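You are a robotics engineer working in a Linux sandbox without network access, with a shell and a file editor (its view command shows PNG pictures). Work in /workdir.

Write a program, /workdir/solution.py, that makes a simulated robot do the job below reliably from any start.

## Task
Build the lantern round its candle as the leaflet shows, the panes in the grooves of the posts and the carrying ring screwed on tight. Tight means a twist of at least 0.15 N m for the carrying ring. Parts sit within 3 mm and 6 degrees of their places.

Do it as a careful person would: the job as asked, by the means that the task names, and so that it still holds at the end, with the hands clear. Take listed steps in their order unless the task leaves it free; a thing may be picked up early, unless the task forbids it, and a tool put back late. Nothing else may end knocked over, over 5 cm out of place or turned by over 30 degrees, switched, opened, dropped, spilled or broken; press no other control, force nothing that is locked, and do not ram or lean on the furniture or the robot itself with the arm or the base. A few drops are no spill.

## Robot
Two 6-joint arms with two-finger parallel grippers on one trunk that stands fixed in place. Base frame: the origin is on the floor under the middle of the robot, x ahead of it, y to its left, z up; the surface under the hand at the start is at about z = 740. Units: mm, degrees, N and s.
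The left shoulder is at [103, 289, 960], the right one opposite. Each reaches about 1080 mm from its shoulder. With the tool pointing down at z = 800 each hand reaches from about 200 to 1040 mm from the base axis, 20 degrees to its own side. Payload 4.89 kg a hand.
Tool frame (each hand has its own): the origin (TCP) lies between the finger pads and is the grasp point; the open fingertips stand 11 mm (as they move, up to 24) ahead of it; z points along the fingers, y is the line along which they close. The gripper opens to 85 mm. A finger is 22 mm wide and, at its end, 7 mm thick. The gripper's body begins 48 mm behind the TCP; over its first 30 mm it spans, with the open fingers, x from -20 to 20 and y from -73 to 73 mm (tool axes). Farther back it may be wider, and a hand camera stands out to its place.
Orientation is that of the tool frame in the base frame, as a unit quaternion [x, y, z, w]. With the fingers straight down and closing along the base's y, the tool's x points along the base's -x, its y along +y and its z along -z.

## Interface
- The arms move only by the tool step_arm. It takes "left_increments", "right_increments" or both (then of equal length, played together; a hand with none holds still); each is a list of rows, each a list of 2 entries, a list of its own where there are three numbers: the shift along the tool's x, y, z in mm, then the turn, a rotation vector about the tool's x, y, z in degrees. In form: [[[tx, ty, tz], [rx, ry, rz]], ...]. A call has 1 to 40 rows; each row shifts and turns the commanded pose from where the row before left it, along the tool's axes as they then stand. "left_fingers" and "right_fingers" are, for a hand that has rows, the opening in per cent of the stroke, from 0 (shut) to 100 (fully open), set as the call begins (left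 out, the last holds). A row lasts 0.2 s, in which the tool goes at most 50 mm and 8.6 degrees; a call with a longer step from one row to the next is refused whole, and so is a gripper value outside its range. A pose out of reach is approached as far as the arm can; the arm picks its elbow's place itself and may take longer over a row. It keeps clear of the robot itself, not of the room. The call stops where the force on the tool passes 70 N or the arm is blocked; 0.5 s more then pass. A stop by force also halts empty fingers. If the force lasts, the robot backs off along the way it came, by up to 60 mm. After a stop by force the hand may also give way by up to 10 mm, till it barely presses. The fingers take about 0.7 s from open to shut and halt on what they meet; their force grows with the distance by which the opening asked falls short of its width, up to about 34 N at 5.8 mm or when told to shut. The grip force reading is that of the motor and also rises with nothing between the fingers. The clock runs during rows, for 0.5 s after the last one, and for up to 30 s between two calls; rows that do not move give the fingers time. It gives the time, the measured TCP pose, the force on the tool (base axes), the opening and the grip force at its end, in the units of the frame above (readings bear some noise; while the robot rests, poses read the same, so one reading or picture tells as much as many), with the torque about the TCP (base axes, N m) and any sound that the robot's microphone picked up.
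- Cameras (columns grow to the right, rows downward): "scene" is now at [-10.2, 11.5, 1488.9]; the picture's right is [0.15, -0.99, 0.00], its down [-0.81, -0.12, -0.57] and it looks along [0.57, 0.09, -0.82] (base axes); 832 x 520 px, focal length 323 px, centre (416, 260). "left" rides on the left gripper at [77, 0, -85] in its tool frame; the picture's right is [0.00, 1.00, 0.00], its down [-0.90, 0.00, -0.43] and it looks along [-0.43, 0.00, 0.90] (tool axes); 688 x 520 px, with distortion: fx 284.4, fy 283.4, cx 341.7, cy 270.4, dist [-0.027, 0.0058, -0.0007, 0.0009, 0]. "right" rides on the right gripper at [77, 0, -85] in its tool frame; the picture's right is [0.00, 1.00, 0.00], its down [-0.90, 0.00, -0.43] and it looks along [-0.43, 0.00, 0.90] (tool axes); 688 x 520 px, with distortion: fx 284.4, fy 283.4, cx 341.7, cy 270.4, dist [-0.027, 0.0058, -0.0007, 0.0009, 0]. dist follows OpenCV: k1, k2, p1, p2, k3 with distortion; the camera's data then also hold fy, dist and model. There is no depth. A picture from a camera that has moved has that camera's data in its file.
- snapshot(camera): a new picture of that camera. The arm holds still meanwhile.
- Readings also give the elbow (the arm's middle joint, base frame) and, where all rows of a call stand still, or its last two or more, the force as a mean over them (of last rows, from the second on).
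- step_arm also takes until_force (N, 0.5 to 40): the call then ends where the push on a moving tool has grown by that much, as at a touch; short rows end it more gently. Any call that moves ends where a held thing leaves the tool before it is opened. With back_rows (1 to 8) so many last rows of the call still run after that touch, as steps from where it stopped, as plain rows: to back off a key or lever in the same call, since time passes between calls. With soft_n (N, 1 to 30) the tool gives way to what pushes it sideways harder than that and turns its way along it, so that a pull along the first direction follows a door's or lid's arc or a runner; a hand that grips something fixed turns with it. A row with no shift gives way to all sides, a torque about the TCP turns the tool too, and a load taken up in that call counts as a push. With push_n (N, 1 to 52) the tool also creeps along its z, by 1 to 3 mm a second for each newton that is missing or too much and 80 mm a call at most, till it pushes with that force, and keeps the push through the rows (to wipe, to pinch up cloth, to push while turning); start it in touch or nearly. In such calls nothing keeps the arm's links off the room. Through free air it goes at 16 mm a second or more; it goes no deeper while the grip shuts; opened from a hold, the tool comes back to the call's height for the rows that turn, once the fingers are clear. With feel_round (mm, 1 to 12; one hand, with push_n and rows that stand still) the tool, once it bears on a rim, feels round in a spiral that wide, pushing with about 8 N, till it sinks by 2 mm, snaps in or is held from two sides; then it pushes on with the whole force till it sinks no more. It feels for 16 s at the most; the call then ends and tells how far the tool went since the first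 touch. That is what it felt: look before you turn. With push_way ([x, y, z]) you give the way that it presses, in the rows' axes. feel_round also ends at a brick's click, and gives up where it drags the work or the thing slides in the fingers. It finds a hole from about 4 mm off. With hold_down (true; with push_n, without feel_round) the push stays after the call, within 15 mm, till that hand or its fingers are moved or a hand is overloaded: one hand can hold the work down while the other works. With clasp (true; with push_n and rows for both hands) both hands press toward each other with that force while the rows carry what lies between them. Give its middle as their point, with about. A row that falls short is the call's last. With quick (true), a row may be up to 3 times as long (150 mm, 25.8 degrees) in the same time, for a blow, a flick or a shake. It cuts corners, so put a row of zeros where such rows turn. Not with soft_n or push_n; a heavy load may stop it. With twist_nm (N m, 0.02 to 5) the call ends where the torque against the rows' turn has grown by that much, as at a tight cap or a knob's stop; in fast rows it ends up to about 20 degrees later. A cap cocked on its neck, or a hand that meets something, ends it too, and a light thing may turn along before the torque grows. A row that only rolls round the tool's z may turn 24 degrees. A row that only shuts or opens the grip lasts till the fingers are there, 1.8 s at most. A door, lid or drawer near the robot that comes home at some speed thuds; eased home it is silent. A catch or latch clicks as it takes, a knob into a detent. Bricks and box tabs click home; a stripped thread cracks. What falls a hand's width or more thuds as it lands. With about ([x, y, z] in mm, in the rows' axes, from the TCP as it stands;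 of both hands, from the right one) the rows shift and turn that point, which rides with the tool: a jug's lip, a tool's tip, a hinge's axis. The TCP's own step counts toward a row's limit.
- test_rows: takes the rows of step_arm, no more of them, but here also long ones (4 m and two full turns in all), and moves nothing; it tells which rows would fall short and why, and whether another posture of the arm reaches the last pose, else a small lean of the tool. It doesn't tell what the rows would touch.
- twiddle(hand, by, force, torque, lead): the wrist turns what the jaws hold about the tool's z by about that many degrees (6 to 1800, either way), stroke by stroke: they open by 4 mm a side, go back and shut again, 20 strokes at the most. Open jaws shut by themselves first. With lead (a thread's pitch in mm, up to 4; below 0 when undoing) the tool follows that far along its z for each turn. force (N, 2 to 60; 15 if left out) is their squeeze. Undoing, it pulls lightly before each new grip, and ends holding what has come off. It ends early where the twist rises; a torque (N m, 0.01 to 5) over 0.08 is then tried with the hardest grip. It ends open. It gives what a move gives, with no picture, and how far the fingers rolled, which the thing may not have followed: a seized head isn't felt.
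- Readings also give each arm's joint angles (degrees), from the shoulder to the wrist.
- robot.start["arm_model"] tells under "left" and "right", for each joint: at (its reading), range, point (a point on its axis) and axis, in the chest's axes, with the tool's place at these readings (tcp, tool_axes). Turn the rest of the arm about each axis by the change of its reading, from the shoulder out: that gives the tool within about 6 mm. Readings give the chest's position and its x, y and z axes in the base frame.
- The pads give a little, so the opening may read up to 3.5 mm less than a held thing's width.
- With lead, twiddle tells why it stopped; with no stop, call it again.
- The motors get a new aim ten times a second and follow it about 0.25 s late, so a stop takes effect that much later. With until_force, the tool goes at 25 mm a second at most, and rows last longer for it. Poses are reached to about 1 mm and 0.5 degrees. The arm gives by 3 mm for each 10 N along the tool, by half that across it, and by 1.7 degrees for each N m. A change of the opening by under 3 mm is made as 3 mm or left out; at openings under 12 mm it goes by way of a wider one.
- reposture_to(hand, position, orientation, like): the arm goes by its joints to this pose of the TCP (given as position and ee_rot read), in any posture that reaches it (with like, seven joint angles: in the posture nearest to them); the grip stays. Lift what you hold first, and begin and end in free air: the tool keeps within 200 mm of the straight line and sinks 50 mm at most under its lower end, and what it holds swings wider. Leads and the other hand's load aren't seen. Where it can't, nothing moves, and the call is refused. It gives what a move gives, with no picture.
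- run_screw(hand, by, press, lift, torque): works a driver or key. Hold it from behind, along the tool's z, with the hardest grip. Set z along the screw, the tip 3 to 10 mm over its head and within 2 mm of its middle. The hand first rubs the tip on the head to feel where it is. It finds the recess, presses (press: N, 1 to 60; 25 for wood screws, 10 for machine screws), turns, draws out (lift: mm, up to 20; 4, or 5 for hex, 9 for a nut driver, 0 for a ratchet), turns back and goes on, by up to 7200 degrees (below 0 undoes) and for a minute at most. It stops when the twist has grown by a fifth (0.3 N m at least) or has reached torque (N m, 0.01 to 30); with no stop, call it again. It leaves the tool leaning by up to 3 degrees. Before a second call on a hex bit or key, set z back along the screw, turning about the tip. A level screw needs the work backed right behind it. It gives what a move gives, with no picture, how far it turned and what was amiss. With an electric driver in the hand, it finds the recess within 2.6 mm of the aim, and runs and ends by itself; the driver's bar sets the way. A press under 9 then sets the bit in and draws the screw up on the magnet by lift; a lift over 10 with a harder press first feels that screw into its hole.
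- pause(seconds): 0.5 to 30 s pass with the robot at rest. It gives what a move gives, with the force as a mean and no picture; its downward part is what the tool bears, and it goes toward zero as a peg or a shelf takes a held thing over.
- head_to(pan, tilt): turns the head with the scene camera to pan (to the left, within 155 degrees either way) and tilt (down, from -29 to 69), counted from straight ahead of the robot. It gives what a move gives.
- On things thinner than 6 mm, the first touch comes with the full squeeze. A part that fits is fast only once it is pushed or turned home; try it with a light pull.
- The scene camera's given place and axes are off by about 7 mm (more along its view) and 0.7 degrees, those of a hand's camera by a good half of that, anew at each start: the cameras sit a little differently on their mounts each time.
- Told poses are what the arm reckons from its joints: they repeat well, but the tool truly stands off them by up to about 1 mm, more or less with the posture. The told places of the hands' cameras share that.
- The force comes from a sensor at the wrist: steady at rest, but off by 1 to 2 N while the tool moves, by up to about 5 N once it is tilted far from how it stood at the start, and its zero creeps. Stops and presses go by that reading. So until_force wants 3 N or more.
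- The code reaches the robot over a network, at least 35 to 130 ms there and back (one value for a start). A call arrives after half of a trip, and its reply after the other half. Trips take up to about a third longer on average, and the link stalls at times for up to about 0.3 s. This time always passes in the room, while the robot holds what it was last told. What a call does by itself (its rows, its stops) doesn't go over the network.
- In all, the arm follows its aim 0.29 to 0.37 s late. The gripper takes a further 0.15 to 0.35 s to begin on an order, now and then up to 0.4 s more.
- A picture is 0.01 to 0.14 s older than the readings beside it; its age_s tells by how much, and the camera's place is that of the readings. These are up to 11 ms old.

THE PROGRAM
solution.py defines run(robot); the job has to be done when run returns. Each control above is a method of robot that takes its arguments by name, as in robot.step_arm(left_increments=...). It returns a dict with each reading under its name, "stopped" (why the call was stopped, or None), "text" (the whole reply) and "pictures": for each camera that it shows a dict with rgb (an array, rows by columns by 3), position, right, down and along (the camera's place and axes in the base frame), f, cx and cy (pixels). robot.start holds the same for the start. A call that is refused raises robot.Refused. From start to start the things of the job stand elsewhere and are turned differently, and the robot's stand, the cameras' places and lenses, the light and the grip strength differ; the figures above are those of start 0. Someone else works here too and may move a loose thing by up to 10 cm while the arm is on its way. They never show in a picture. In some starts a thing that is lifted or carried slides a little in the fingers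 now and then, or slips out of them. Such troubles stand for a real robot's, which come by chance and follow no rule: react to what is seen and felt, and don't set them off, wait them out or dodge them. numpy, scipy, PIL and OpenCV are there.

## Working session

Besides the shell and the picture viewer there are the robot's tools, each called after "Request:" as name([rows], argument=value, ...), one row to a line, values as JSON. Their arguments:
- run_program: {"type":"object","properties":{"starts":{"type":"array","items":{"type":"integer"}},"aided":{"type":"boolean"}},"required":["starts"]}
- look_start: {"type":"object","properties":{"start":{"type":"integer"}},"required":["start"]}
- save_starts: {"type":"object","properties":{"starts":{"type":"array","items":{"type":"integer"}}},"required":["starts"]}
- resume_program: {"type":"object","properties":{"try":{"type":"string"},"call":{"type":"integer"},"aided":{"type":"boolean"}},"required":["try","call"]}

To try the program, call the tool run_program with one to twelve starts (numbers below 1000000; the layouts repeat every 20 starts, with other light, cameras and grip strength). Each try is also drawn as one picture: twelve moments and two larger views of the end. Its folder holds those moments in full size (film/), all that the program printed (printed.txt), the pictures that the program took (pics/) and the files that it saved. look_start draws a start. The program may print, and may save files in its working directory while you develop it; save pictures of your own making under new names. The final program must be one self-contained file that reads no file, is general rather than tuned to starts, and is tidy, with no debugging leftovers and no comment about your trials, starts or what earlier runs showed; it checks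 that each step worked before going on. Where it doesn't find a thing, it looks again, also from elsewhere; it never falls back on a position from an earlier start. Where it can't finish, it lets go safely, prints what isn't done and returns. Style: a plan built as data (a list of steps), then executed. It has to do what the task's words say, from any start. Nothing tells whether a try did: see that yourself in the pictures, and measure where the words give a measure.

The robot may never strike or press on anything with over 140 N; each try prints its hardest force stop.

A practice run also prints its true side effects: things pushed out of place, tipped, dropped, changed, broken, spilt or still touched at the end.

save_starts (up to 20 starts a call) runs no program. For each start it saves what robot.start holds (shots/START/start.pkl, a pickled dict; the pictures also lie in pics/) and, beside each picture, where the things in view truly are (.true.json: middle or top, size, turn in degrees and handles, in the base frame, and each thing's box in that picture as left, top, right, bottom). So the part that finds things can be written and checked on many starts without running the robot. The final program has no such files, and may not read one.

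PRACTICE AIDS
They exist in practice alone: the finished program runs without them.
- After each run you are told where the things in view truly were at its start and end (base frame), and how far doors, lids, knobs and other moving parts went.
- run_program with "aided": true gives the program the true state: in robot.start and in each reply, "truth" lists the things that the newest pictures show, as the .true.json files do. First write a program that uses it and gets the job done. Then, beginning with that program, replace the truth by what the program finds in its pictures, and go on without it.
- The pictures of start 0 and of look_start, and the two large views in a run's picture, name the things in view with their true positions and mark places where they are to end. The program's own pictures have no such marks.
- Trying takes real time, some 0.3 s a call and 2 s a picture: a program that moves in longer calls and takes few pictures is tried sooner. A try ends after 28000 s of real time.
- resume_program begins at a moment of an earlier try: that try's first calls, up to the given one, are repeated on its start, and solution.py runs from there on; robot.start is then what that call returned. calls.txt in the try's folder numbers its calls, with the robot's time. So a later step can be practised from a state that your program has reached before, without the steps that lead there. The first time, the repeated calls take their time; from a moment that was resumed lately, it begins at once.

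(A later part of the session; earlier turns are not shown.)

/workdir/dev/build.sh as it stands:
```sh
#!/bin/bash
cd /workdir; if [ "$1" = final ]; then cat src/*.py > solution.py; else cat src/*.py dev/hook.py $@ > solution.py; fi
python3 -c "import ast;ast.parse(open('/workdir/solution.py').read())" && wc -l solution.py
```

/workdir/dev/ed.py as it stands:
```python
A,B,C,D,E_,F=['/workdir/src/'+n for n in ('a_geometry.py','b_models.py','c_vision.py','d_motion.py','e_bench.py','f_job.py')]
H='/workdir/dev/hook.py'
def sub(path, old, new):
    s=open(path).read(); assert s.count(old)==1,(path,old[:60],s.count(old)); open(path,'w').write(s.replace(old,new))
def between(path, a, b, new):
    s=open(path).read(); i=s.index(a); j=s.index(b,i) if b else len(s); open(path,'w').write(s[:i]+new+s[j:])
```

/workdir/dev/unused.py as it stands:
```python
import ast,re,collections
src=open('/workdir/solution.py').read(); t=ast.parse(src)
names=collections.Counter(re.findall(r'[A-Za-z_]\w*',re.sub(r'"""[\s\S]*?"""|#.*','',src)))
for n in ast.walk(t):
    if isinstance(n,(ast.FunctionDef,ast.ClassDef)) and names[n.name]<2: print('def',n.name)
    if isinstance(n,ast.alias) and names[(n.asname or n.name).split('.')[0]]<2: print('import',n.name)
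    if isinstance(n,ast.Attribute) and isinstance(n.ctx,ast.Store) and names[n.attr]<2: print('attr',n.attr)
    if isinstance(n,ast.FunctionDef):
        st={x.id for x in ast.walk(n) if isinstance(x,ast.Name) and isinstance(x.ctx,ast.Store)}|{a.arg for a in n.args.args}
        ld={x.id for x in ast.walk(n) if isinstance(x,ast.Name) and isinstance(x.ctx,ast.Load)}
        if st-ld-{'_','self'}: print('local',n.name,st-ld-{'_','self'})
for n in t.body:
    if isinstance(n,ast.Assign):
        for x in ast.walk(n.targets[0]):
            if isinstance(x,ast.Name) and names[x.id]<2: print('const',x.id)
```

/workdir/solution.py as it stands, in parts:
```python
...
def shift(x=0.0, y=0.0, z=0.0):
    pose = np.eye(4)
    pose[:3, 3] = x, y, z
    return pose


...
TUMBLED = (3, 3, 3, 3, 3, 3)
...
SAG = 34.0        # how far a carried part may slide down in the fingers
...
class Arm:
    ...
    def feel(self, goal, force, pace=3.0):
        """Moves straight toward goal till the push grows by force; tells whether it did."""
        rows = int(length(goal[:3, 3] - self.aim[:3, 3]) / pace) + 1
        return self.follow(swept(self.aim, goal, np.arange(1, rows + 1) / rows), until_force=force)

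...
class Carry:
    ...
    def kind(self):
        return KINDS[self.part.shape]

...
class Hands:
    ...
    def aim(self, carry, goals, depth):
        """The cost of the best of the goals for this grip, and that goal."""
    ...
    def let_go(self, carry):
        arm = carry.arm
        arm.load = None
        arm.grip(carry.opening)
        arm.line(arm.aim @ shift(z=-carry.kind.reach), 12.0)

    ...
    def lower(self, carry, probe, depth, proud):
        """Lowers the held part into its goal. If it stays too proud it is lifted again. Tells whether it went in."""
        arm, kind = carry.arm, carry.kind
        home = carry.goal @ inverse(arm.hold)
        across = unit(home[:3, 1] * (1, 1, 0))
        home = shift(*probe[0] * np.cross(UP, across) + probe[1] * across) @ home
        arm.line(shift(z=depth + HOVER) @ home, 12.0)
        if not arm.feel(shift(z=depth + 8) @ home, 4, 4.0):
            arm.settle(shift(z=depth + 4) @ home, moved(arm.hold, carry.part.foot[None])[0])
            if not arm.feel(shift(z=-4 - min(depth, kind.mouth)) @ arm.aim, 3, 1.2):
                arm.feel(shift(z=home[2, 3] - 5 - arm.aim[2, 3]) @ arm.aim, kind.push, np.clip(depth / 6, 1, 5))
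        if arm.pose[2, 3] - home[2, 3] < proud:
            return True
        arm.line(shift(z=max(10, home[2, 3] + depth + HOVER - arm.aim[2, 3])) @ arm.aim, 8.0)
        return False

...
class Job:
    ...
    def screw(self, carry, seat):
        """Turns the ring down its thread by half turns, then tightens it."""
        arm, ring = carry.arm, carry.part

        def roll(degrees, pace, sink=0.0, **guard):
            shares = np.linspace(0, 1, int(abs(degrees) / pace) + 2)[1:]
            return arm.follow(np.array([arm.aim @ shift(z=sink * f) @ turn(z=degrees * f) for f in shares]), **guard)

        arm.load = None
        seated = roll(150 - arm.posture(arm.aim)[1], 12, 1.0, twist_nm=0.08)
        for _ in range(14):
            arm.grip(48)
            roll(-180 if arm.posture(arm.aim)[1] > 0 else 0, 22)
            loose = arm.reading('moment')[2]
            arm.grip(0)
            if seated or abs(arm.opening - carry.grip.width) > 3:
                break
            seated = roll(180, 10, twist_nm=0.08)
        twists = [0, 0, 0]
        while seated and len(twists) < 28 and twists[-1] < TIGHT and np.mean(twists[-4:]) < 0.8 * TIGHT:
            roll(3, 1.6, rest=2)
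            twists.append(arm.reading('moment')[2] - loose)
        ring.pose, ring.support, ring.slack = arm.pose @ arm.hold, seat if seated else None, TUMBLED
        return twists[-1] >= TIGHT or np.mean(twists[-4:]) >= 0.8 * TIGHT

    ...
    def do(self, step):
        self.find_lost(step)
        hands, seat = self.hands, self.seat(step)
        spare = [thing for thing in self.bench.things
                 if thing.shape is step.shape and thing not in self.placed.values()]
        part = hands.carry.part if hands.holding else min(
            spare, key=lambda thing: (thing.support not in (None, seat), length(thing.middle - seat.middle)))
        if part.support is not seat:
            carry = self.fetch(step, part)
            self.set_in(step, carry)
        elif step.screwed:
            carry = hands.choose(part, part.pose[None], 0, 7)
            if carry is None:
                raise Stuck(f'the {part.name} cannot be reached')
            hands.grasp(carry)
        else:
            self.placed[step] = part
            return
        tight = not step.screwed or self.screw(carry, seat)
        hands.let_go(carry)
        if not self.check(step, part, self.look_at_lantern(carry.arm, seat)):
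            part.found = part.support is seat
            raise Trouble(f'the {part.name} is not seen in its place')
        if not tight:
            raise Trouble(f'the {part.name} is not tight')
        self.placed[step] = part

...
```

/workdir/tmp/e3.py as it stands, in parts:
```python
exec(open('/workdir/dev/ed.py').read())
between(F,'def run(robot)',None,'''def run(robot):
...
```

```bash
cd /workdir; cat > tmp/e.py <<'E'
exec(open('/workdir/dev/ed.py').read())
sub(F,"arm.feel(shift(z=home[2, 3] - 5 - arm.aim[2, 3]) @ arm.aim, kind.push","arm.feel(shift(z=home[2, 3] - SAG - arm.aim[2, 3]) @ arm.aim, kind.push")
sub(F,'''"""Lowers the held part into its goal. If it stays too proud it is lifted again. Tells whether it went in."""''','''"""Lowers the held part till it bears on something. If it stays too proud of its goal it is lifted again.

        Tells whether it went in.
        """''')
sub(F,"""        arm.load = None
        seated = roll(150""","""        arm.load, ring.support, ring.slack = None, seat, TUMBLED
        seated = roll(150""")
sub(F,"""        ring.pose, ring.support, ring.slack = arm.pose @ arm.hold, seat if seated else None, TUMBLED
""","""        ring.pose, ring.support = arm.pose @ arm.hold, seat if seated else None
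""")
sub(F,'''"""Turns the ring down its thread by half turns, then tightens it."""''','''"""Turns the ring down its thread by half turns, then tightens it. Tells whether it is tight."""''')
sub(F,"""        tight = not step.screwed or self.screw(carry, seat)
        hands.let_go(carry)
""","""        try:
            tight = not step.screwed or self.screw(carry, seat)
        finally:
            hands.let_go(carry)
""")
E
python3 tmp/e.py; awk 'length>120 {print FILENAME": "FNR": "length}' src/*.py; dev/build.sh final; python3 dev/unused.py; grep -n -i -E "truth|open\(|pickle|debug|start [0-9]|trial[s ]+run|TODO" solution.py | head; grep -n "#" solution.py | grep -v -- "-----" | cut -c1-140; cp solution.py tmp/final_a.py
```

```text
1970 solution.py
def run
352:    rests: list     # its poses on a level top, the handiest first
354:    gape: float     # how much wider than the part the fingers open
355:    reach: float    # the straight way onto the grip
356:    depth: float    # the straight way into its place
357:    mouth: float    # how much of that way it may catch on a rim
359:    play: tuple     # how far it may sit off in the fingers: along and round the tool's x, y and z
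395:# Each material's tints as logs of red/green, green/blue and brightness over the table's,
396:# followed by their spreads.
410:# How far a thing may be from its last known pose: along and round x, y and z.
469:        self.pose = np.eye(4)       # on its mount
470:        self.offset = np.eye(4)     # of the whole arm that bears it
840:LITTER = 190.0    # the most that a lost part may stand over the table
841:SAG = 34.0        # how far a carried part may slide down in the fingers
964:    # ---- moving
1156:        self.table = box((400, 1000), (-600, 600), (715, 740))    # rough, until it is measured
1207:    # ---- pictures
1251:    # ---- finding and checking
1450:    seat: Shape          # the part that its place is measured from
1467:PATIENCE = 12     # troubles borne in one step
1468:HOVER = 40.0      # how far over the rim of its place a part is carried and looked at
1469:LIFT = 75.0       # how far a part is lifted straight from where it lay
1470:THREAD = 4.0      # how far the ring stands over its place before it is turned
1471:TIGHT = 0.27      # N m
1472:# Where to aim a part, along and across the fingers' faces, try after try.
1515:    # ---- choosing how
1556:    # ---- taking
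1629:    # ---- lowering
```

Request:
run_program(starts=[100,101,102,103,104,105,106,107,108,109,110,111])

```text
start 100: the program ran to its end; ended at 830 s after 308 calls; force stops 0; side effects: none; picture: runs/037_start100/film.png
truly, at the start (base frame, mm): battery candle middle [310.0, 84.0, 784.0], turned -82.0 degrees; corner post middle [399.0, 474.0, 838.0], turned -68.0 degrees; corner post middle [417.0, 430.0, 838.0], turned -68.0 degrees; corner post middle [435.0, 385.0, 838.0], turned -68.0 degrees; corner post middle [453.0, 341.0, 838.0], turned -68.0 degrees; framed pane middle [604.0, 425.0, 818.0], turned 16.0 degrees; framed pane middle [614.0, 388.0, 818.0], turned 16.0 degrees; framed pane middle [628.0, 340.0, 818.0], turned 16.0 degrees; framed pane middle [638.0, 304.0, 818.0], turned 16.0 degrees; lantern roof middle [396.0, -238.0, 778.0], turned 132.0 degrees; vent hood middle [541.0, -181.0, 745.0], turned -30.0 degrees; carrying ring middle [522.0, -19.0, 748.0], turned 136.0 degrees; post holder middle [426.0, 408.0, 754.0], turned -68.0 degrees; pane holder middle [621.0, 364.0, 752.0], turned -74.0 degrees; leaflet middle [760.0, -153.0, 873.0], turned -96.0 degrees; lantern base middle [490.0, 100.0, 757.0], turned -90.0 degrees
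truly, at the end (base frame, mm): battery candle middle [490.0, 99.0, 811.0], turned -91.0 degrees; corner post middle [440.0, 150.0, 836.0], turned -90.0 degrees; corner post middle [540.0, 150.0, 836.0], turned 0.0 degrees; corner post middle [440.0, 50.0, 836.0], turned 0.0 degrees; corner post middle [540.0, 50.0, 836.0], turned -1.0 degrees; framed pane middle [490.0, 150.0, 836.0], turned 0.0 degrees; framed pane middle [440.0, 100.0, 836.0], turned 90.0 degrees; framed pane middle [541.0, 100.0, 836.0], turned 90.0 degrees; framed pane middle [490.0, 49.0, 836.0], turned 0.0 degrees; lantern roof middle [491.0, 100.0, 945.0], turned 90.0 degrees; vent hood middle [490.0, 100.0, 970.0], turned -31.0 degrees; carrying ring middle [540.0, 7.0, 748.0], turned 82.0 degrees; post holder middle [426.0, 408.0, 754.0], turned -68.0 degrees
Trouble: the carrying ring slipped out of the fingers
Trouble: the carrying ring cannot be reached where it lies
Trouble: the carrying ring cannot be reached where it lies
Trouble: the carrying ring cannot be reached where it lies
Not done: screw the carrying ring on tight

start 101: the program ran to its end; ended at 920 s after 369 calls; force stops 0; side effects: none; picture: runs/037_start101/film.png
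truly, at the start (base frame, mm): battery candle middle [424.0, 113.0, 784.0], turned 165.0 degrees; corner post middle [417.0, 347.0, 838.0], turned -110.0 degrees; corner post middle [401.0, 302.0, 838.0], turned -110.0 degrees; corner post middle [384.0, 257.0, 838.0], turned -110.0 degrees; corner post middle [368.0, 211.0, 838.0], turned -110.0 degrees; framed pane middle [559.0, 340.0, 818.0], turned -8.0 degrees; framed pane middle [553.0, 302.0, 818.0], turned -8.0 degrees; framed pane middle [546.0, 253.0, 818.0], turned -8.0 degrees; framed pane middle [541.0, 215.0, 818.0], turned -8.0 degrees; lantern roof middle [523.0, -196.0, 778.0], turned 163.0 degrees; vent hood middle [374.0, -108.0, 745.0], turned -171.0 degrees; carrying ring middle [378.0, -261.0, 748.0], turned 125.0 degrees; pane holder middle [550.0, 278.0, 752.0], turned -98.0 degrees; leaflet middle [810.0, -168.0, 873.0], turned -98.0 degrees; lantern base middle [540.0, 50.0, 757.0], turned -90.0 degrees; post holder middle [393.0, 279.0, 754.0], turned -110.0 degrees
truly, at the end (base frame, mm): battery candle middle [540.0, 49.0, 811.0], turned 161.0 degrees; corner post middle [490.0, 100.0, 836.0], turned -91.0 degrees; corner post middle [590.0, 99.0, 836.0], turned 179.0 degrees; corner post middle [490.0, 0.0, 836.0], turned 179.0 degrees; corner post middle [590.0, -1.0, 836.0], turned 179.0 degrees; framed pane middle [541.0, 100.0, 836.0], turned -1.0 degrees; framed pane middle [490.0, 51.0, 836.0], turned -91.0 degrees; framed pane middle [590.0, 50.0, 836.0], turned -91.0 degrees; framed pane middle [540.0, 0.0, 836.0], turned -1.0 degrees; lantern roof middle [540.0, 50.0, 945.0], turned 179.0 degrees; vent hood middle [540.0, 49.0, 970.0], turned 180.0 degrees; carrying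 ring middle [540.0, 50.0, 1001.0], turned -50.0 degrees; post holder middle [393.0, 279.0, 754.0], turned -110.0 degrees
The lantern is built.

start 102: the program ran to its end; ended at 1037 s after 415 calls; force stops 0; side effects: none; picture: runs/037_start102/film.png
truly, at the start (base frame, mm): battery candle middle [363.0, 15.0, 784.0], turned -121.0 degrees; corner post middle [339.0, 296.0, 838.0], turned -65.0 degrees; corner post middle [360.0, 252.0, 838.0], turned -65.0 degrees; corner post middle [380.0, 209.0, 838.0], turned -65.0 degrees; corner post middle [400.0, 165.0, 838.0], turned -65.0 degrees; framed pane middle [581.0, 297.0, 818.0], turned -17.0 degrees; framed pane middle [570.0, 261.0, 818.0], turned -17.0 degrees; framed pane middle [556.0, 213.0, 818.0], turned -17.0 degrees; framed pane middle [544.0, 177.0, 818.0], turned -17.0 degrees; lantern roof middle [417.0, -413.0, 778.0], turned 92.0 degrees; vent hood middle [515.0, -228.0, 745.0], turned 6.0 degrees; carrying ring middle [390.0, -132.0, 748.0], turned -81.0 degrees; leaflet middle [754.0, -221.0, 873.0], turned -109.0 degrees; pane holder middle [563.0, 237.0, 752.0], turned -107.0 degrees; lantern base middle [490.0, 0.0, 757.0], turned -90.0 degrees; post holder middle [370.0, 230.0, 754.0], turned -65.0 degrees
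truly, at the end (base frame, mm): battery candle middle [491.0, 0.0, 811.0], turned -97.0 degrees; corner post middle [440.0, 50.0, 836.0], turned -91.0 degrees; corner post middle [540.0, 49.0, 836.0], turned 0.0 degrees; corner post middle [440.0, -50.0, 836.0], turned -1.0 degrees; corner post middle [540.0, -51.0, 836.0], turned -1.0 degrees; framed pane middle [491.0, 50.0, 836.0], turned -1.0 degrees; framed pane middle [440.0, 1.0, 836.0], turned -91.0 degrees; framed pane middle [540.0, 0.0, 836.0], turned -91.0 degrees; framed pane middle [490.0, -50.0, 836.0], turned -1.0 degrees; lantern roof middle [490.0, 0.0, 945.0], turned 89.0 degrees; vent hood middle [490.0, 0.0, 970.0], turned -12.0 degrees; carrying ring middle [490.0, 0.0, 1001.0], turned 126.0 degrees
The lantern is built.

start 103: the program ran to its end; ended at 979 s after 375 calls; force stops 0; side effects: none; picture: runs/037_start103/film.png
truly, at the start (base frame, mm): battery candle middle [703.0, -157.0, 784.0], turned -94.0 degrees; corner post middle [457.0, 228.0, 838.0], turned -77.0 degrees; corner post middle [468.0, 182.0, 838.0], turned -77.0 degrees; corner post middle [479.0, 135.0, 838.0], turned -77.0 degrees; corner post middle [490.0, 88.0, 838.0], turned -77.0 degrees; framed pane middle [628.0, 234.0, 818.0], turned -8.0 degrees; framed pane middle [623.0, 196.0, 818.0], turned -8.0 degrees; framed pane middle [616.0, 147.0, 818.0], turned -8.0 degrees; framed pane middle [611.0, 109.0, 818.0], turned -8.0 degrees; lantern roof middle [564.0, -492.0, 778.0], turned 30.0 degrees; vent hood middle [421.0, -127.0, 745.0], turned 133.0 degrees; carrying ring middle [456.0, -302.0, 748.0], turned 54.0 degrees; post holder middle [473.0, 158.0, 754.0], turned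 -77.0 degrees; pane holder middle [620.0, 172.0, 752.0], turned -98.0 degrees; lantern base middle [590.0, -100.0, 757.0], turned -90.0 degrees; leaflet middle [897.0, -408.0, 873.0], turned -99.0 degrees
truly, at the end (base frame, mm): battery candle middle [590.0, -100.0, 811.0], turned -91.0 degrees; corner post middle [540.0, -50.0, 836.0], turned -91.0 degrees; corner post middle [640.0, -50.0, 836.0], turned -1.0 degrees; corner post middle [540.0, -150.0, 836.0], turned -1.0 degrees; corner post middle [640.0, -150.0, 836.0], turned -1.0 degrees; framed pane middle [590.0, -50.0, 836.0], turned -1.0 degrees; framed pane middle [540.0, -99.0, 836.0], turned -91.0 degrees; framed pane middle [640.0, -101.0, 836.0], turned -91.0 degrees; framed pane middle [589.0, -150.0, 836.0], turned -1.0 degrees; lantern roof middle [590.0, -100.0, 945.0], turned -1.0 degrees; vent hood middle [590.0, -100.0, 970.0], turned 127.0 degrees; carrying ring middle [590.0, -100.0, 1001.0], turned 126.0 degrees
The lantern is built.

start 104: the program ran to its end; ended at 987 s after 398 calls; force stops 0; side effects: none; picture: runs/037_start104/film.png
truly, at the start (base frame, mm): battery candle middle [432.0, -359.0, 784.0], turned -48.0 degrees; corner post middle [403.0, 303.0, 838.0], turned -76.0 degrees; corner post middle [415.0, 256.0, 838.0], turned -76.0 degrees; corner post middle [427.0, 210.0, 838.0], turned -76.0 degrees; corner post middle [439.0, 163.0, 838.0], turned -76.0 degrees; framed pane middle [605.0, 395.0, 818.0], turned -14.0 degrees; framed pane middle [595.0, 358.0, 818.0], turned -14.0 degrees; framed pane middle [583.0, 309.0, 818.0], turned -14.0 degrees; framed pane middle [574.0, 272.0, 818.0], turned -14.0 degrees; lantern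 roof middle [609.0, -184.0, 778.0], turned 170.0 degrees; vent hood middle [443.0, -232.0, 745.0], turned 56.0 degrees; carrying ring middle [368.0, -39.0, 748.0], turned 39.0 degrees; leaflet middle [833.0, -190.0, 873.0], turned -94.0 degrees; pane holder middle [589.0, 333.0, 752.0], turned -104.0 degrees; post holder middle [421.0, 233.0, 754.0], turned -76.0 degrees; lantern base middle [540.0, 50.0, 757.0], turned -90.0 degrees
truly, at the end (base frame, mm): battery candle middle [540.0, 49.0, 811.0], turned -47.0 degrees; corner post middle [490.0, 100.0, 836.0], turned -91.0 degrees; corner post middle [590.0, 99.0, 836.0], turned -1.0 degrees; corner post middle [490.0, 0.0, 836.0], turned -1.0 degrees; corner post middle [590.0, -1.0, 836.0], turned -1.0 degrees; framed pane middle [541.0, 100.0, 836.0], turned -1.0 degrees; framed pane middle [490.0, 51.0, 836.0], turned -91.0 degrees; framed pane middle [590.0, 50.0, 836.0], turned -91.0 degrees; framed pane middle [540.0, 0.0, 836.0], turned -1.0 degrees; lantern roof middle [540.0, 50.0, 945.0], turned 179.0 degrees; vent hood middle [540.0, 50.0, 970.0], turned 59.0 degrees; carrying ring middle [540.0, 50.0, 1001.0], turned 127.0 degrees
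The lantern is built.

start 105: the program ran to its end; ended at 1060 s after 420 calls; force stops 0; side effects: none; picture: runs/037_start105/film.png
truly, at the start (base frame, mm): battery candle middle [418.0, -136.0, 784.0], turned -18.0 degrees; corner post middle [310.0, 227.0, 838.0], turned -92.0 degrees; corner post middle [309.0, 179.0, 838.0], turned -92.0 degrees; corner post middle [308.0, 131.0, 838.0], turned -92.0 degrees; corner post middle [306.0, 83.0, 838.0], turned -92.0 degrees; framed pane middle [603.0, 290.0, 818.0], turned 14.0 degrees; framed pane middle [612.0, 253.0, 818.0], turned 14.0 degrees; framed pane middle [624.0, 205.0, 818.0], turned 14.0 degrees; framed pane middle [633.0, 168.0, 818.0], turned 14.0 degrees; lantern roof middle [474.0, -289.0, 778.0], turned -80.0 degrees; vent hood middle [409.0, -438.0, 745.0], turned 110.0 degrees; carrying ring middle [326.0, -330.0, 748.0], turned 69.0 degrees; pane holder middle [618.0, 229.0, 752.0], turned -76.0 degrees; leaflet middle [735.0, -230.0, 873.0], turned -109.0 degrees; lantern base middle [490.0, 0.0, 757.0], turned -90.0 degrees
truly, at the end (base frame, mm): battery candle middle [490.0, 0.0, 811.0], turned -11.0 degrees; corner post middle [440.0, 50.0, 836.0], turned -91.0 degrees; corner post middle [540.0, 49.0, 836.0], turned -1.0 degrees; corner post middle [440.0, -50.0, 836.0], turned -1.0 degrees; corner post middle [540.0, -51.0, 836.0], turned -1.0 degrees; framed pane middle [490.0, 50.0, 836.0], turned -1.0 degrees; framed pane middle [440.0, 1.0, 836.0], turned -91.0 degrees; framed pane middle [540.0, -1.0, 836.0], turned -91.0 degrees; framed pane middle [489.0, -50.0, 836.0], turned -1.0 degrees; lantern roof middle [490.0, 0.0, 945.0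], turned -91.0 degrees; vent hood middle [490.0, 0.0, 970.0], turned 120.0 degrees; carrying ring middle [490.0, 0.0, 1001.0], turned 129.0 degrees
Trouble: the candle is not where it was seen
Trouble: the pane has moved
The lantern is built.

start 106: the program ran to its end; ended at 2713 s after 1532 calls; force stops 0; side effects: lantern post1 is still touched; picture: runs/037_start106/film.png
truly, at the start (base frame, mm): battery candle middle [391.0, -201.0, 784.0], turned -21.0 degrees; corner post middle [403.0, 219.0, 838.0], turned -91.0 degrees; corner post middle [402.0, 171.0, 838.0], turned -91.0 degrees; corner post middle [401.0, 123.0, 838.0], turned -91.0 degrees; corner post middle [400.0, 75.0, 838.0], turned -91.0 degrees; framed pane middle [593.0, 269.0, 818.0], turned 22.0 degrees; framed pane middle [608.0, 234.0, 818.0], turned 22.0 degrees; framed pane middle [627.0, 188.0, 818.0], turned 22.0 degrees; framed pane middle [642.0, 152.0, 818.0], turned 22.0 degrees; lantern roof middle [572.0, -286.0, 778.0], turned -172.0 degrees; vent hood middle [375.0, -428.0, 745.0], turned -127.0 degrees; carrying ring middle [416.0, -291.0, 748.0], turned 9.0 degrees; pane holder middle [618.0, 211.0, 752.0], turned -68.0 degrees; post holder middle [401.0, 147.0, 754.0], turned -91.0 degrees; leaflet middle [809.0, -263.0, 873.0], turned -101.0 degrees; lantern base middle [490.0, -50.0, 757.0], turned -90.0 degrees
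truly, at the end (base frame, mm): battery candle middle [490.0, -50.0, 811.0], turned -80.0 degrees; corner post middle [403.0, 219.0, 838.0], turned -91.0 degrees; corner post middle [351.0, 520.0, 1074.0], turned 0.0 degrees; corner post middle [440.0, -100.0, 836.0], turned 0.0 degrees; corner post middle [540.0, -100.0, 836.0], turned 0.0 degrees; framed pane middle [593.0, 269.0, 818.0], turned 22.0 degrees; framed pane middle [608.0, 234.0, 818.0], turned 22.0 degrees; framed pane middle [627.0, 188.0, 818.0], turned 22.0 degrees; framed pane middle [642.0, 152.0, 818.0], turned 22.0 degrees; lantern roof middle [572.0, -286.0, 778.0], turned -172.0 degrees; vent hood middle [375.0, -428.0, 745.0], turned -127.0 degrees; carrying ring middle [416.0, -291.0, 748.0], turned 9.0 degrees
Trouble: the candle is not where it was seen
Trouble: the post slipped out of the fingers
Trouble: the left arm finds no clear way
Trouble: the left arm finds no clear way
Trouble: the left arm finds no clear way
Trouble: the left arm finds no clear way
Trouble: the left arm finds no clear way
Trouble: the left arm finds no clear way
Trouble: the left arm finds no clear way
Trouble: the left arm finds no clear way
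Trouble: the left arm finds no clear way
Trouble: the left arm finds no clear way
Trouble: the left arm finds no clear way
Trouble: the post cannot be set down
Trouble: the post cannot be set down
Trouble: the post cannot be set down
Trouble: the post cannot be set down
Trouble: the post cannot be set down
Trouble: the post cannot be set down
Trouble: the post cannot be set down
Trouble: the post cannot be set down
Trouble: the post cannot be set down
Trouble: the post cannot be set down
Trouble: the post cannot be set down
Trouble: the post cannot be set down
Not done: stand the far left post in its socket; stand the near left post in its socket; slide the right pane down its grooves; slide the far pane down its grooves; slide the near pane down its grooves; slide the left pane down its grooves; set the roof on the posts; put the vent hood over the stud; screw the carrying ring on tight

start 107: the program ran to its end; ended at 1142 s after 423 calls; force stops 0; side effects: none; picture: runs/037_start107/film.png
truly, at the start (base frame, mm): battery candle middle [522.0, -438.0, 784.0], turned 114.0 degrees; corner post middle [458.0, 315.0, 838.0], turned -100.0 degrees; corner post middle [449.0, 267.0, 838.0], turned -100.0 degrees; corner post middle [441.0, 220.0, 838.0], turned -100.0 degrees; corner post middle [432.0, 173.0, 838.0], turned -100.0 degrees; framed pane middle [707.0, 330.0, 818.0], turned -17.0 degrees; framed pane middle [696.0, 294.0, 818.0], turned -17.0 degrees; framed pane middle [681.0, 246.0, 818.0], turned -17.0 degrees; framed pane middle [670.0, 210.0, 818.0], turned -17.0 degrees; lantern roof middle [567.0, -234.0, 778.0], turned -160.0 degrees; vent hood middle [422.0, 59.0, 745.0], turned -59.0 degrees; carrying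 ring middle [424.0, -84.0, 748.0], turned -138.0 degrees; leaflet middle [872.0, -336.0, 873.0], turned -98.0 degrees; pane holder middle [688.0, 270.0, 752.0], turned -107.0 degrees; post holder middle [445.0, 244.0, 754.0], turned -100.0 degrees; lantern base middle [590.0, 0.0, 757.0], turned -90.0 degrees
truly, at the end (base frame, mm): battery candle middle [590.0, 1.0, 811.0], turned 64.0 degrees; corner post middle [540.0, 50.0, 836.0], turned -91.0 degrees; corner post middle [640.0, 50.0, 836.0], turned 179.0 degrees; corner post middle [540.0, -50.0, 836.0], turned 179.0 degrees; corner post middle [640.0, -50.0, 836.0], turned 179.0 degrees; framed pane middle [590.0, 50.0, 836.0], turned -1.0 degrees; framed pane middle [540.0, 1.0, 836.0], turned -91.0 degrees; framed pane middle [640.0, 0.0, 836.0], turned -91.0 degrees; framed pane middle [589.0, -50.0, 836.0], turned -1.0 degrees; lantern roof middle [590.0, 0.0, 945.0], turned 179.0 degrees; vent hood middle [589.0, -1.0, 970.0], turned -53.0 degrees; carrying ring middle [590.0, 0.0, 1001.0], turned -48.0 degrees
Trouble: the candle has moved
Trouble: the carrying ring slipped out of the fingers
The lantern is built.

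start 108: the program ran to its end; ended at 1001 s after 391 calls; force stops 0; side effects: none; picture: runs/037_start108/film.png
truly, at the start (base frame, mm): battery candle middle [481.0, -201.0, 784.0], turned -94.0 degrees; corner post middle [533.0, 380.0, 838.0], turned -97.0 degrees; corner post middle [528.0, 332.0, 838.0], turned -97.0 degrees; corner post middle [522.0, 284.0, 838.0], turned -97.0 degrees; corner post middle [517.0, 237.0, 838.0], turned -97.0 degrees; framed pane middle [678.0, 296.0, 818.0], turned 38.0 degrees; framed pane middle [701.0, 266.0, 818.0], turned 38.0 degrees; framed pane middle [732.0, 226.0, 818.0], turned 38.0 degrees; framed pane middle [755.0, 196.0, 818.0], turned 38.0 degrees; lantern roof middle [672.0, -209.0, 778.0], turned 28.0 degrees; vent hood middle [485.0, 38.0, 745.0], turned -136.0 degrees; carrying ring middle [522.0, -53.0, 748.0], turned -167.0 degrees; post holder middle [525.0, 308.0, 754.0], turned -97.0 degrees; pane holder middle [716.0, 246.0, 752.0], turned -52.0 degrees; lantern base middle [640.0, 50.0, 757.0], turned -90.0 degrees
truly, at the end (base frame, mm): battery candle middle [640.0, 50.0, 811.0], turned -95.0 degrees; corner post middle [590.0, 100.0, 836.0], turned -91.0 degrees; corner post middle [690.0, 99.0, 836.0], turned 179.0 degrees; corner post middle [590.0, 0.0, 836.0], turned 179.0 degrees; corner post middle [690.0, -1.0, 836.0], turned 179.0 degrees; framed pane middle [640.0, 100.0, 836.0], turned -1.0 degrees; framed pane middle [590.0, 51.0, 836.0], turned 89.0 degrees; framed pane middle [690.0, 50.0, 836.0], turned 89.0 degrees; framed pane middle [640.0, 0.0, 836.0], turned -1.0 degrees; lantern roof middle [640.0, 50.0, 945.0], turned -1.0 degrees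; vent hood middle [640.0, 49.0, 970.0], turned -132.0 degrees; carrying ring middle [640.0, 50.0, 1001.0], turned -47.0 degrees; post holder middle [525.0, 308.0, 754.0], turned -97.0 degrees
The lantern is built.

start 109: the program ran to its end; ended at 1089 s after 414 calls; force stops 0; side effects: none; picture: runs/037_start109/film.png
truly, at the start (base frame, mm): battery candle middle [342.0, -4.0, 784.0], turned 149.0 degrees; corner post middle [347.0, 331.0, 838.0], turned -101.0 degrees; corner post middle [338.0, 284.0, 838.0], turned -101.0 degrees; corner post middle [329.0, 237.0, 838.0], turned -101.0 degrees; corner post middle [319.0, 190.0, 838.0], turned -101.0 degrees; framed pane middle [482.0, 342.0, 818.0], turned 13.0 degrees; framed pane middle [490.0, 305.0, 818.0], turned 13.0 degrees; framed pane middle [501.0, 256.0, 818.0], turned 13.0 degrees; framed pane middle [510.0, 219.0, 818.0], turned 13.0 degrees; lantern roof middle [501.0, -349.0, 778.0], turned 137.0 degrees; vent hood middle [601.0, -172.0, 745.0], turned -13.0 degrees; carrying ring middle [463.0, -203.0, 748.0], turned 28.0 degrees; leaflet middle [795.0, -207.0, 873.0], turned -102.0 degrees; pane holder middle [496.0, 280.0, 752.0], turned -77.0 degrees; lantern base middle [490.0, 0.0, 757.0], turned -90.0 degrees; post holder middle [333.0, 261.0, 754.0], turned -101.0 degrees
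truly, at the end (base frame, mm): battery candle middle [490.0, 0.0, 811.0], turned 154.0 degrees; corner post middle [440.0, 50.0, 836.0], turned -91.0 degrees; corner post middle [540.0, 49.0, 836.0], turned 179.0 degrees; corner post middle [440.0, -50.0, 836.0], turned 179.0 degrees; corner post middle [540.0, -51.0, 836.0], turned 179.0 degrees; framed pane middle [491.0, 50.0, 836.0], turned -1.0 degrees; framed pane middle [440.0, 0.0, 836.0], turned -91.0 degrees; framed pane middle [540.0, -1.0, 836.0], turned -91.0 degrees; framed pane middle [490.0, -50.0, 836.0], turned -1.0 degrees; lantern roof middle [490.0, 0.0, 945.0], turned 179.0 degrees; vent hood middle [490.0, -1.0, 970.0], turned -18.0 degrees; carrying ring middle [490.0, 0.0, 1001.0], turned 129.0 degrees; pane holder middle [496.0, 280.0, 752.0], turned -77.0 degrees
Trouble: the pane slipped out of the fingers
Trouble: the pane has moved
Trouble: the pane has moved
The lantern is built.

start 110: the program ran to its end; ended at 950 s after 375 calls; force stops 0; side effects: none; picture: runs/037_start110/film.png
truly, at the start (base frame, mm): battery candle middle [338.0, -487.0, 784.0], turned -93.0 degrees; corner post middle [433.0, 304.0, 838.0], turned -110.0 degrees; corner post middle [417.0, 259.0, 838.0], turned -110.0 degrees; corner post middle [400.0, 214.0, 838.0], turned -110.0 degrees; corner post middle [384.0, 169.0, 838.0], turned -110.0 degrees; framed pane middle [668.0, 226.0, 818.0], turned -16.0 degrees; framed pane middle [657.0, 190.0, 818.0], turned -16.0 degrees; framed pane middle [643.0, 142.0, 818.0], turned -16.0 degrees; framed pane middle [632.0, 105.0, 818.0], turned -16.0 degrees; lantern roof middle [399.0, -244.0, 778.0], turned -86.0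 degrees; vent hood middle [466.0, -464.0, 745.0], turned -23.0 degrees; carrying ring middle [327.0, 75.0, 748.0], turned 105.0 degrees; pane holder middle [650.0, 166.0, 752.0], turned -106.0 degrees; leaflet middle [793.0, -356.0, 873.0], turned -110.0 degrees; post holder middle [408.0, 236.0, 754.0], turned -110.0 degrees; lantern base middle [490.0, -50.0, 757.0], turned -90.0 degrees
truly, at the end (base frame, mm): battery candle middle [490.0, -50.0, 811.0], turned -89.0 degrees; corner post middle [440.0, 0.0, 836.0], turned -91.0 degrees; corner post middle [540.0, 0.0, 836.0], turned 179.0 degrees; corner post middle [440.0, -100.0, 836.0], turned 179.0 degrees; corner post middle [540.0, -100.0, 836.0], turned 179.0 degrees; framed pane middle [490.0, 0.0, 836.0], turned -1.0 degrees; framed pane middle [440.0, -49.0, 836.0], turned -91.0 degrees; framed pane middle [540.0, -50.0, 836.0], turned -91.0 degrees; framed pane middle [489.0, -100.0, 836.0], turned -1.0 degrees; lantern roof middle [490.0, -50.0, 945.0], turned -91.0 degrees; vent hood middle [490.0, -49.0, 970.0], turned -10.0 degrees; carrying ring middle [490.0, -50.0, 1001.0], turned -115.0 degrees
The lantern is built.

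start 111: the program ran to its end; ended at 1009 s after 386 calls; force stops 0; side effects: none; picture: runs/037_start111/film.png
truly, at the start (base frame, mm): battery candle middle [393.0, -53.0, 784.0], turned 96.0 degrees; corner post middle [407.0, 262.0, 838.0], turned -91.0 degrees; corner post middle [406.0, 214.0, 838.0], turned -91.0 degrees; corner post middle [406.0, 167.0, 838.0], turned -91.0 degrees; corner post middle [405.0, 119.0, 838.0], turned -91.0 degrees; framed pane middle [558.0, 242.0, 818.0], turned -1.0 degrees; framed pane middle [558.0, 204.0, 818.0], turned -1.0 degrees; framed pane middle [557.0, 154.0, 818.0], turned -1.0 degrees; framed pane middle [557.0, 116.0, 818.0], turned -1.0 degrees; lantern roof middle [520.0, -162.0, 778.0], turned -101.0 degrees; vent hood middle [478.0, -334.0, 745.0], turned -159.0 degrees; carrying ring middle [381.0, -305.0, 748.0], turned -73.0 degrees; leaflet middle [812.0, -182.0, 873.0], turned -99.0 degrees; pane holder middle [558.0, 179.0, 752.0], turned -91.0 degrees; lantern base middle [540.0, 0.0, 757.0], turned -90.0 degrees; post holder middle [406.0, 190.0, 754.0], turned -91.0 degrees
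truly, at the end (base frame, mm): battery candle middle [540.0, 0.0, 811.0], turned 81.0 degrees; corner post middle [490.0, 50.0, 836.0], turned -91.0 degrees; corner post middle [590.0, 49.0, 836.0], turned -1.0 degrees; corner post middle [490.0, -50.0, 836.0], turned -1.0 degrees; corner post middle [590.0, -51.0, 836.0], turned -1.0 degrees; framed pane middle [540.0, 50.0, 836.0], turned -1.0 degrees; framed pane middle [490.0, 0.0, 836.0], turned -91.0 degrees; framed pane middle [590.0, -1.0, 836.0], turned -91.0 degrees; framed pane middle [539.0, -50.0, 836.0], turned -1.0 degrees; lantern roof middle [540.0, 0.0, 945.0], turned -91.0 degrees; vent hood middle [541.0, -1.0, 970.0], turned -149.0 degrees; carrying ring middle [540.0, 0.0, 1001.0], turned 129.0 degrees
The lantern is built.
```

```bash
cd /workdir; dev/build.sh
```

```text
2095 solution.py
```

Request:
run_program(starts=[100,106,109], aided=true)

```text
start 100: the program ran to its end; ended at 971 s after 413 calls; force stops 0; side effects: none; picture: runs/038_start100/film.png
truly, at the start (base frame, mm): battery candle middle [310.0, 84.0, 784.0], turned -82.0 degrees; corner post middle [399.0, 474.0, 838.0], turned -68.0 degrees; corner post middle [417.0, 430.0, 838.0], turned -68.0 degrees; corner post middle [435.0, 385.0, 838.0], turned -68.0 degrees; corner post middle [453.0, 341.0, 838.0], turned -68.0 degrees; framed pane middle [604.0, 425.0, 818.0], turned 16.0 degrees; framed pane middle [614.0, 388.0, 818.0], turned 16.0 degrees; framed pane middle [628.0, 340.0, 818.0], turned 16.0 degrees; framed pane middle [638.0, 304.0, 818.0], turned 16.0 degrees; lantern roof middle [396.0, -238.0, 778.0], turned 132.0 degrees; vent hood middle [541.0, -181.0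, 745.0], turned -30.0 degrees; carrying ring middle [522.0, -19.0, 748.0], turned 136.0 degrees; post holder middle [426.0, 408.0, 754.0], turned -68.0 degrees; pane holder middle [621.0, 364.0, 752.0], turned -74.0 degrees; leaflet middle [760.0, -153.0, 873.0], turned -96.0 degrees; lantern base middle [490.0, 100.0, 757.0], turned -90.0 degrees
truly, at the end (base frame, mm): battery candle middle [490.0, 99.0, 811.0], turned -68.0 degrees; corner post middle [440.0, 150.0, 836.0], turned -91.0 degrees; corner post middle [540.0, 149.0, 836.0], turned -1.0 degrees; corner post middle [440.0, 50.0, 836.0], turned -1.0 degrees; corner post middle [540.0, 49.0, 836.0], turned -1.0 degrees; framed pane middle [490.0, 150.0, 836.0], turned -1.0 degrees; framed pane middle [440.0, 100.0, 836.0], turned 89.0 degrees; framed pane middle [540.0, 99.0, 836.0], turned 89.0 degrees; framed pane middle [489.0, 50.0, 836.0], turned -1.0 degrees; lantern roof middle [490.0, 100.0, 945.0], turned 89.0 degrees; vent hood middle [490.0, 100.0, 970.0], turned -49.0 degrees; carrying ring middle [490.0, 100.0, 1001.0], turned 142.0 degrees; post holder middle [426.0, 408.0, 754.0], turned -68.0 degrees
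The lantern is built.
[413   971] end; placed 12 real 1542 cpu 137

start 106: the program ran to its end; ended at 822 s after 361 calls; force stops 0; side effects: none; picture: runs/038_start106/film.png
truly, at the start (base frame, mm): battery candle middle [391.0, -201.0, 784.0], turned -21.0 degrees; corner post middle [403.0, 219.0, 838.0], turned -91.0 degrees; corner post middle [402.0, 171.0, 838.0], turned -91.0 degrees; corner post middle [401.0, 123.0, 838.0], turned -91.0 degrees; corner post middle [400.0, 75.0, 838.0], turned -91.0 degrees; framed pane middle [593.0, 269.0, 818.0], turned 22.0 degrees; framed pane middle [608.0, 234.0, 818.0], turned 22.0 degrees; framed pane middle [627.0, 188.0, 818.0], turned 22.0 degrees; framed pane middle [642.0, 152.0, 818.0], turned 22.0 degrees; lantern roof middle [572.0, -286.0, 778.0], turned -172.0 degrees; vent hood middle [375.0, -428.0, 745.0], turned -127.0 degrees; carrying ring middle [416.0, -291.0, 748.0], turned 9.0 degrees; pane holder middle [618.0, 211.0, 752.0], turned -68.0 degrees; post holder middle [401.0, 147.0, 754.0], turned -91.0 degrees; leaflet middle [809.0, -263.0, 873.0], turned -101.0 degrees; lantern base middle [490.0, -50.0, 757.0], turned -90.0 degrees
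truly, at the end (base frame, mm): battery candle middle [490.0, -50.0, 811.0], turned -30.0 degrees; corner post middle [440.0, 0.0, 836.0], turned -91.0 degrees; corner post middle [540.0, -1.0, 836.0], turned -1.0 degrees; corner post middle [440.0, -100.0, 836.0], turned -1.0 degrees; corner post middle [540.0, -101.0, 836.0], turned -1.0 degrees; framed pane middle [491.0, 0.0, 836.0], turned -1.0 degrees; framed pane middle [440.0, -49.0, 836.0], turned 89.0 degrees; framed pane middle [540.0, -50.0, 836.0], turned 89.0 degrees; framed pane middle [490.0, -100.0, 836.0], turned -1.0 degrees; lantern roof middle [490.0, -50.0, 945.0], turned 179.0 degrees; vent hood middle [489.0, -50.0, 970.0], turned -132.0 degrees; carrying ring middle [490.0, -50.0, 1001.0], turned -50.0 degrees
The lantern is built.
[361   822] end; placed 12 real 1278 cpu 100

start 109: the program ran to its end; ended at 1049 s after 419 calls; force stops 0; side effects: none; picture: runs/038_start109/film.png
truly, at the start (base frame, mm): battery candle middle [342.0, -4.0, 784.0], turned 149.0 degrees; corner post middle [347.0, 331.0, 838.0], turned -101.0 degrees; corner post middle [338.0, 284.0, 838.0], turned -101.0 degrees; corner post middle [329.0, 237.0, 838.0], turned -101.0 degrees; corner post middle [319.0, 190.0, 838.0], turned -101.0 degrees; framed pane middle [482.0, 342.0, 818.0], turned 13.0 degrees; framed pane middle [490.0, 305.0, 818.0], turned 13.0 degrees; framed pane middle [501.0, 256.0, 818.0], turned 13.0 degrees; framed pane middle [510.0, 219.0, 818.0], turned 13.0 degrees; lantern roof middle [501.0, -349.0, 778.0], turned 137.0 degrees; vent hood middle [601.0, -172.0, 745.0], turned -13.0 degrees; carrying ring middle [463.0, -203.0, 748.0],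 turned 28.0 degrees; leaflet middle [795.0, -207.0, 873.0], turned -102.0 degrees; pane holder middle [496.0, 280.0, 752.0], turned -77.0 degrees; lantern base middle [490.0, 0.0, 757.0], turned -90.0 degrees; post holder middle [333.0, 261.0, 754.0], turned -101.0 degrees
truly, at the end (base frame, mm): battery candle middle [490.0, 0.0, 811.0], turned 138.0 degrees; corner post middle [440.0, 50.0, 836.0], turned -91.0 degrees; corner post middle [540.0, 49.0, 836.0], turned 179.0 degrees; corner post middle [440.0, -50.0, 836.0], turned 179.0 degrees; corner post middle [540.0, -51.0, 836.0], turned 179.0 degrees; framed pane middle [490.0, 50.0, 836.0], turned -1.0 degrees; framed pane middle [440.0, 0.0, 836.0], turned -91.0 degrees; framed pane middle [540.0, -1.0, 836.0], turned 89.0 degrees; framed pane middle [489.0, -50.0, 836.0], turned -1.0 degrees; lantern roof middle [490.0, 0.0, 945.0], turned 179.0 degrees; vent hood middle [491.0, -1.0, 970.0], turned -21.0 degrees; carrying ring middle [490.0, 0.0, 1001.0], turned 127.0 degrees
[175   406] !! follow: Trouble the pane slipped out of the fingers
[186   438] ## hunted pane 0.80/0.93/0.75 [505.5 262.5 815.8] z.z=0.72 in None true [507.0, 262.0, 815.0] tilt 44 d=[-1.5  0.5  0.8]
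[186   438] ## hand over pane
[324   808] !! follow: Trouble the carrying ring slipped out of the fingers
[335   836] ## hunted carrying ring 0.96/0.75/0.59 [ 424.5 -296.6  749.3] z.z=-0.22 in None true [426.0, -298.0, 748.0] tilt 102 d=[-1.5  1.4  1.3]
The lantern is built.
[419  1049] end; placed 12 real 1653 cpu 174
```

```bash
cd /workdir; ls runs/037_start106 runs/037_start106/film | tr '\n' ' '; ls runs/037_start106/pics | grep png | sed -n '30,90p' | tr '\n' ' '; grep -n snapshot runs/037_start106/calls.txt | sed -n '28,70p' | awk '{print $1,$2}' | sed 's/^[0-9]*://' | tr '\n' ';'; f=$(ls runs/037_start106/pics/*.json | sed -n 50p); echo $f; cat $f
```

```text
runs/037_start106: calls.txt film film.png pics printed.txt solution.py  runs/037_start106/film: 00_0s.png 01_61s.png 02_157s.png 03_256s.png 04_409s.png 05_632s.png 06_959s.png 07_1182s.png 08_1457s.png 09_1792s.png 10_2320s.png 11_2713s.png 092_right.png 093_left.png 098_left.png 1008_left.png 1018_left.png 101_left.png 1027_left.png 1036_left.png 1044_left.png 1051_left.png 1060_left.png 1071_left.png 1080_left.png 108_left.png 1090_left.png 109_right.png 1101_left.png 1109_left.png 1119_left.png 1127_left.png 1136_left.png 1146_left.png 1156_left.png 1165_left.png 1175_left.png 1183_left.png 118_left.png 1192_left.png 119_right.png 1201_left.png 1210_left.png 1221_left.png 1229_left.png 1238_left.png 1246_left.png 124_left.png 1258_left.png 1265_left.png 126_left.png 1275_left.png 1283_left.png 1292_left.png 1300_left.png 1310_left.png 1320_left.png 1329_left.png 1337_left.png 1346_left.png 134_left.png 1354_left.png 135_right.png 1363_left.png 1374_left.png 1382_left.png 1389_left.png 1396_left.png 1404_left.png 1415_left.png 1423_left.png 1431_left.png 1440_left.png 73 199.2;77 212.6;79 216.1;85 234.8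;86 234.9;94 250.1;95 250.2;99 262.9;101 266.2;107 284.6;108 284.6;116 299.9;117 300.0;119 308.1;121 311.9;130 335.5;132 339.1;134 341.8;136 356.3;138 361.3;142 374.8;144 385.2;175 492.5;183 505.4;191 518.5;202 534.0;211 548.6;219 562.2;228 576.3;237 590.6;244 603.4;252 616.8;260 629.9;268 643.2;275 655.7;284 676.5;294 691.2;302 704.9;311 718.9;319 732.0;328 745.7;336 758.9;346 773.8;runs/037_start106/pics/1136_left.json
{"position": [378.2, -51.4, 924.7], "right": [-0.9996, 0.0283, -0.0032], "down": [-0.0029, 0.0117, 0.9999], "along": [0.0283, 0.9995, -0.0116], "f": 284.4, "cx": 341.7, "cy": 270.4, "fy": 283.4, "dist": [-0.027, 0.0058, -0.0007, 0.0009, 0], "model": "radial", "age_s": 0.039}
```

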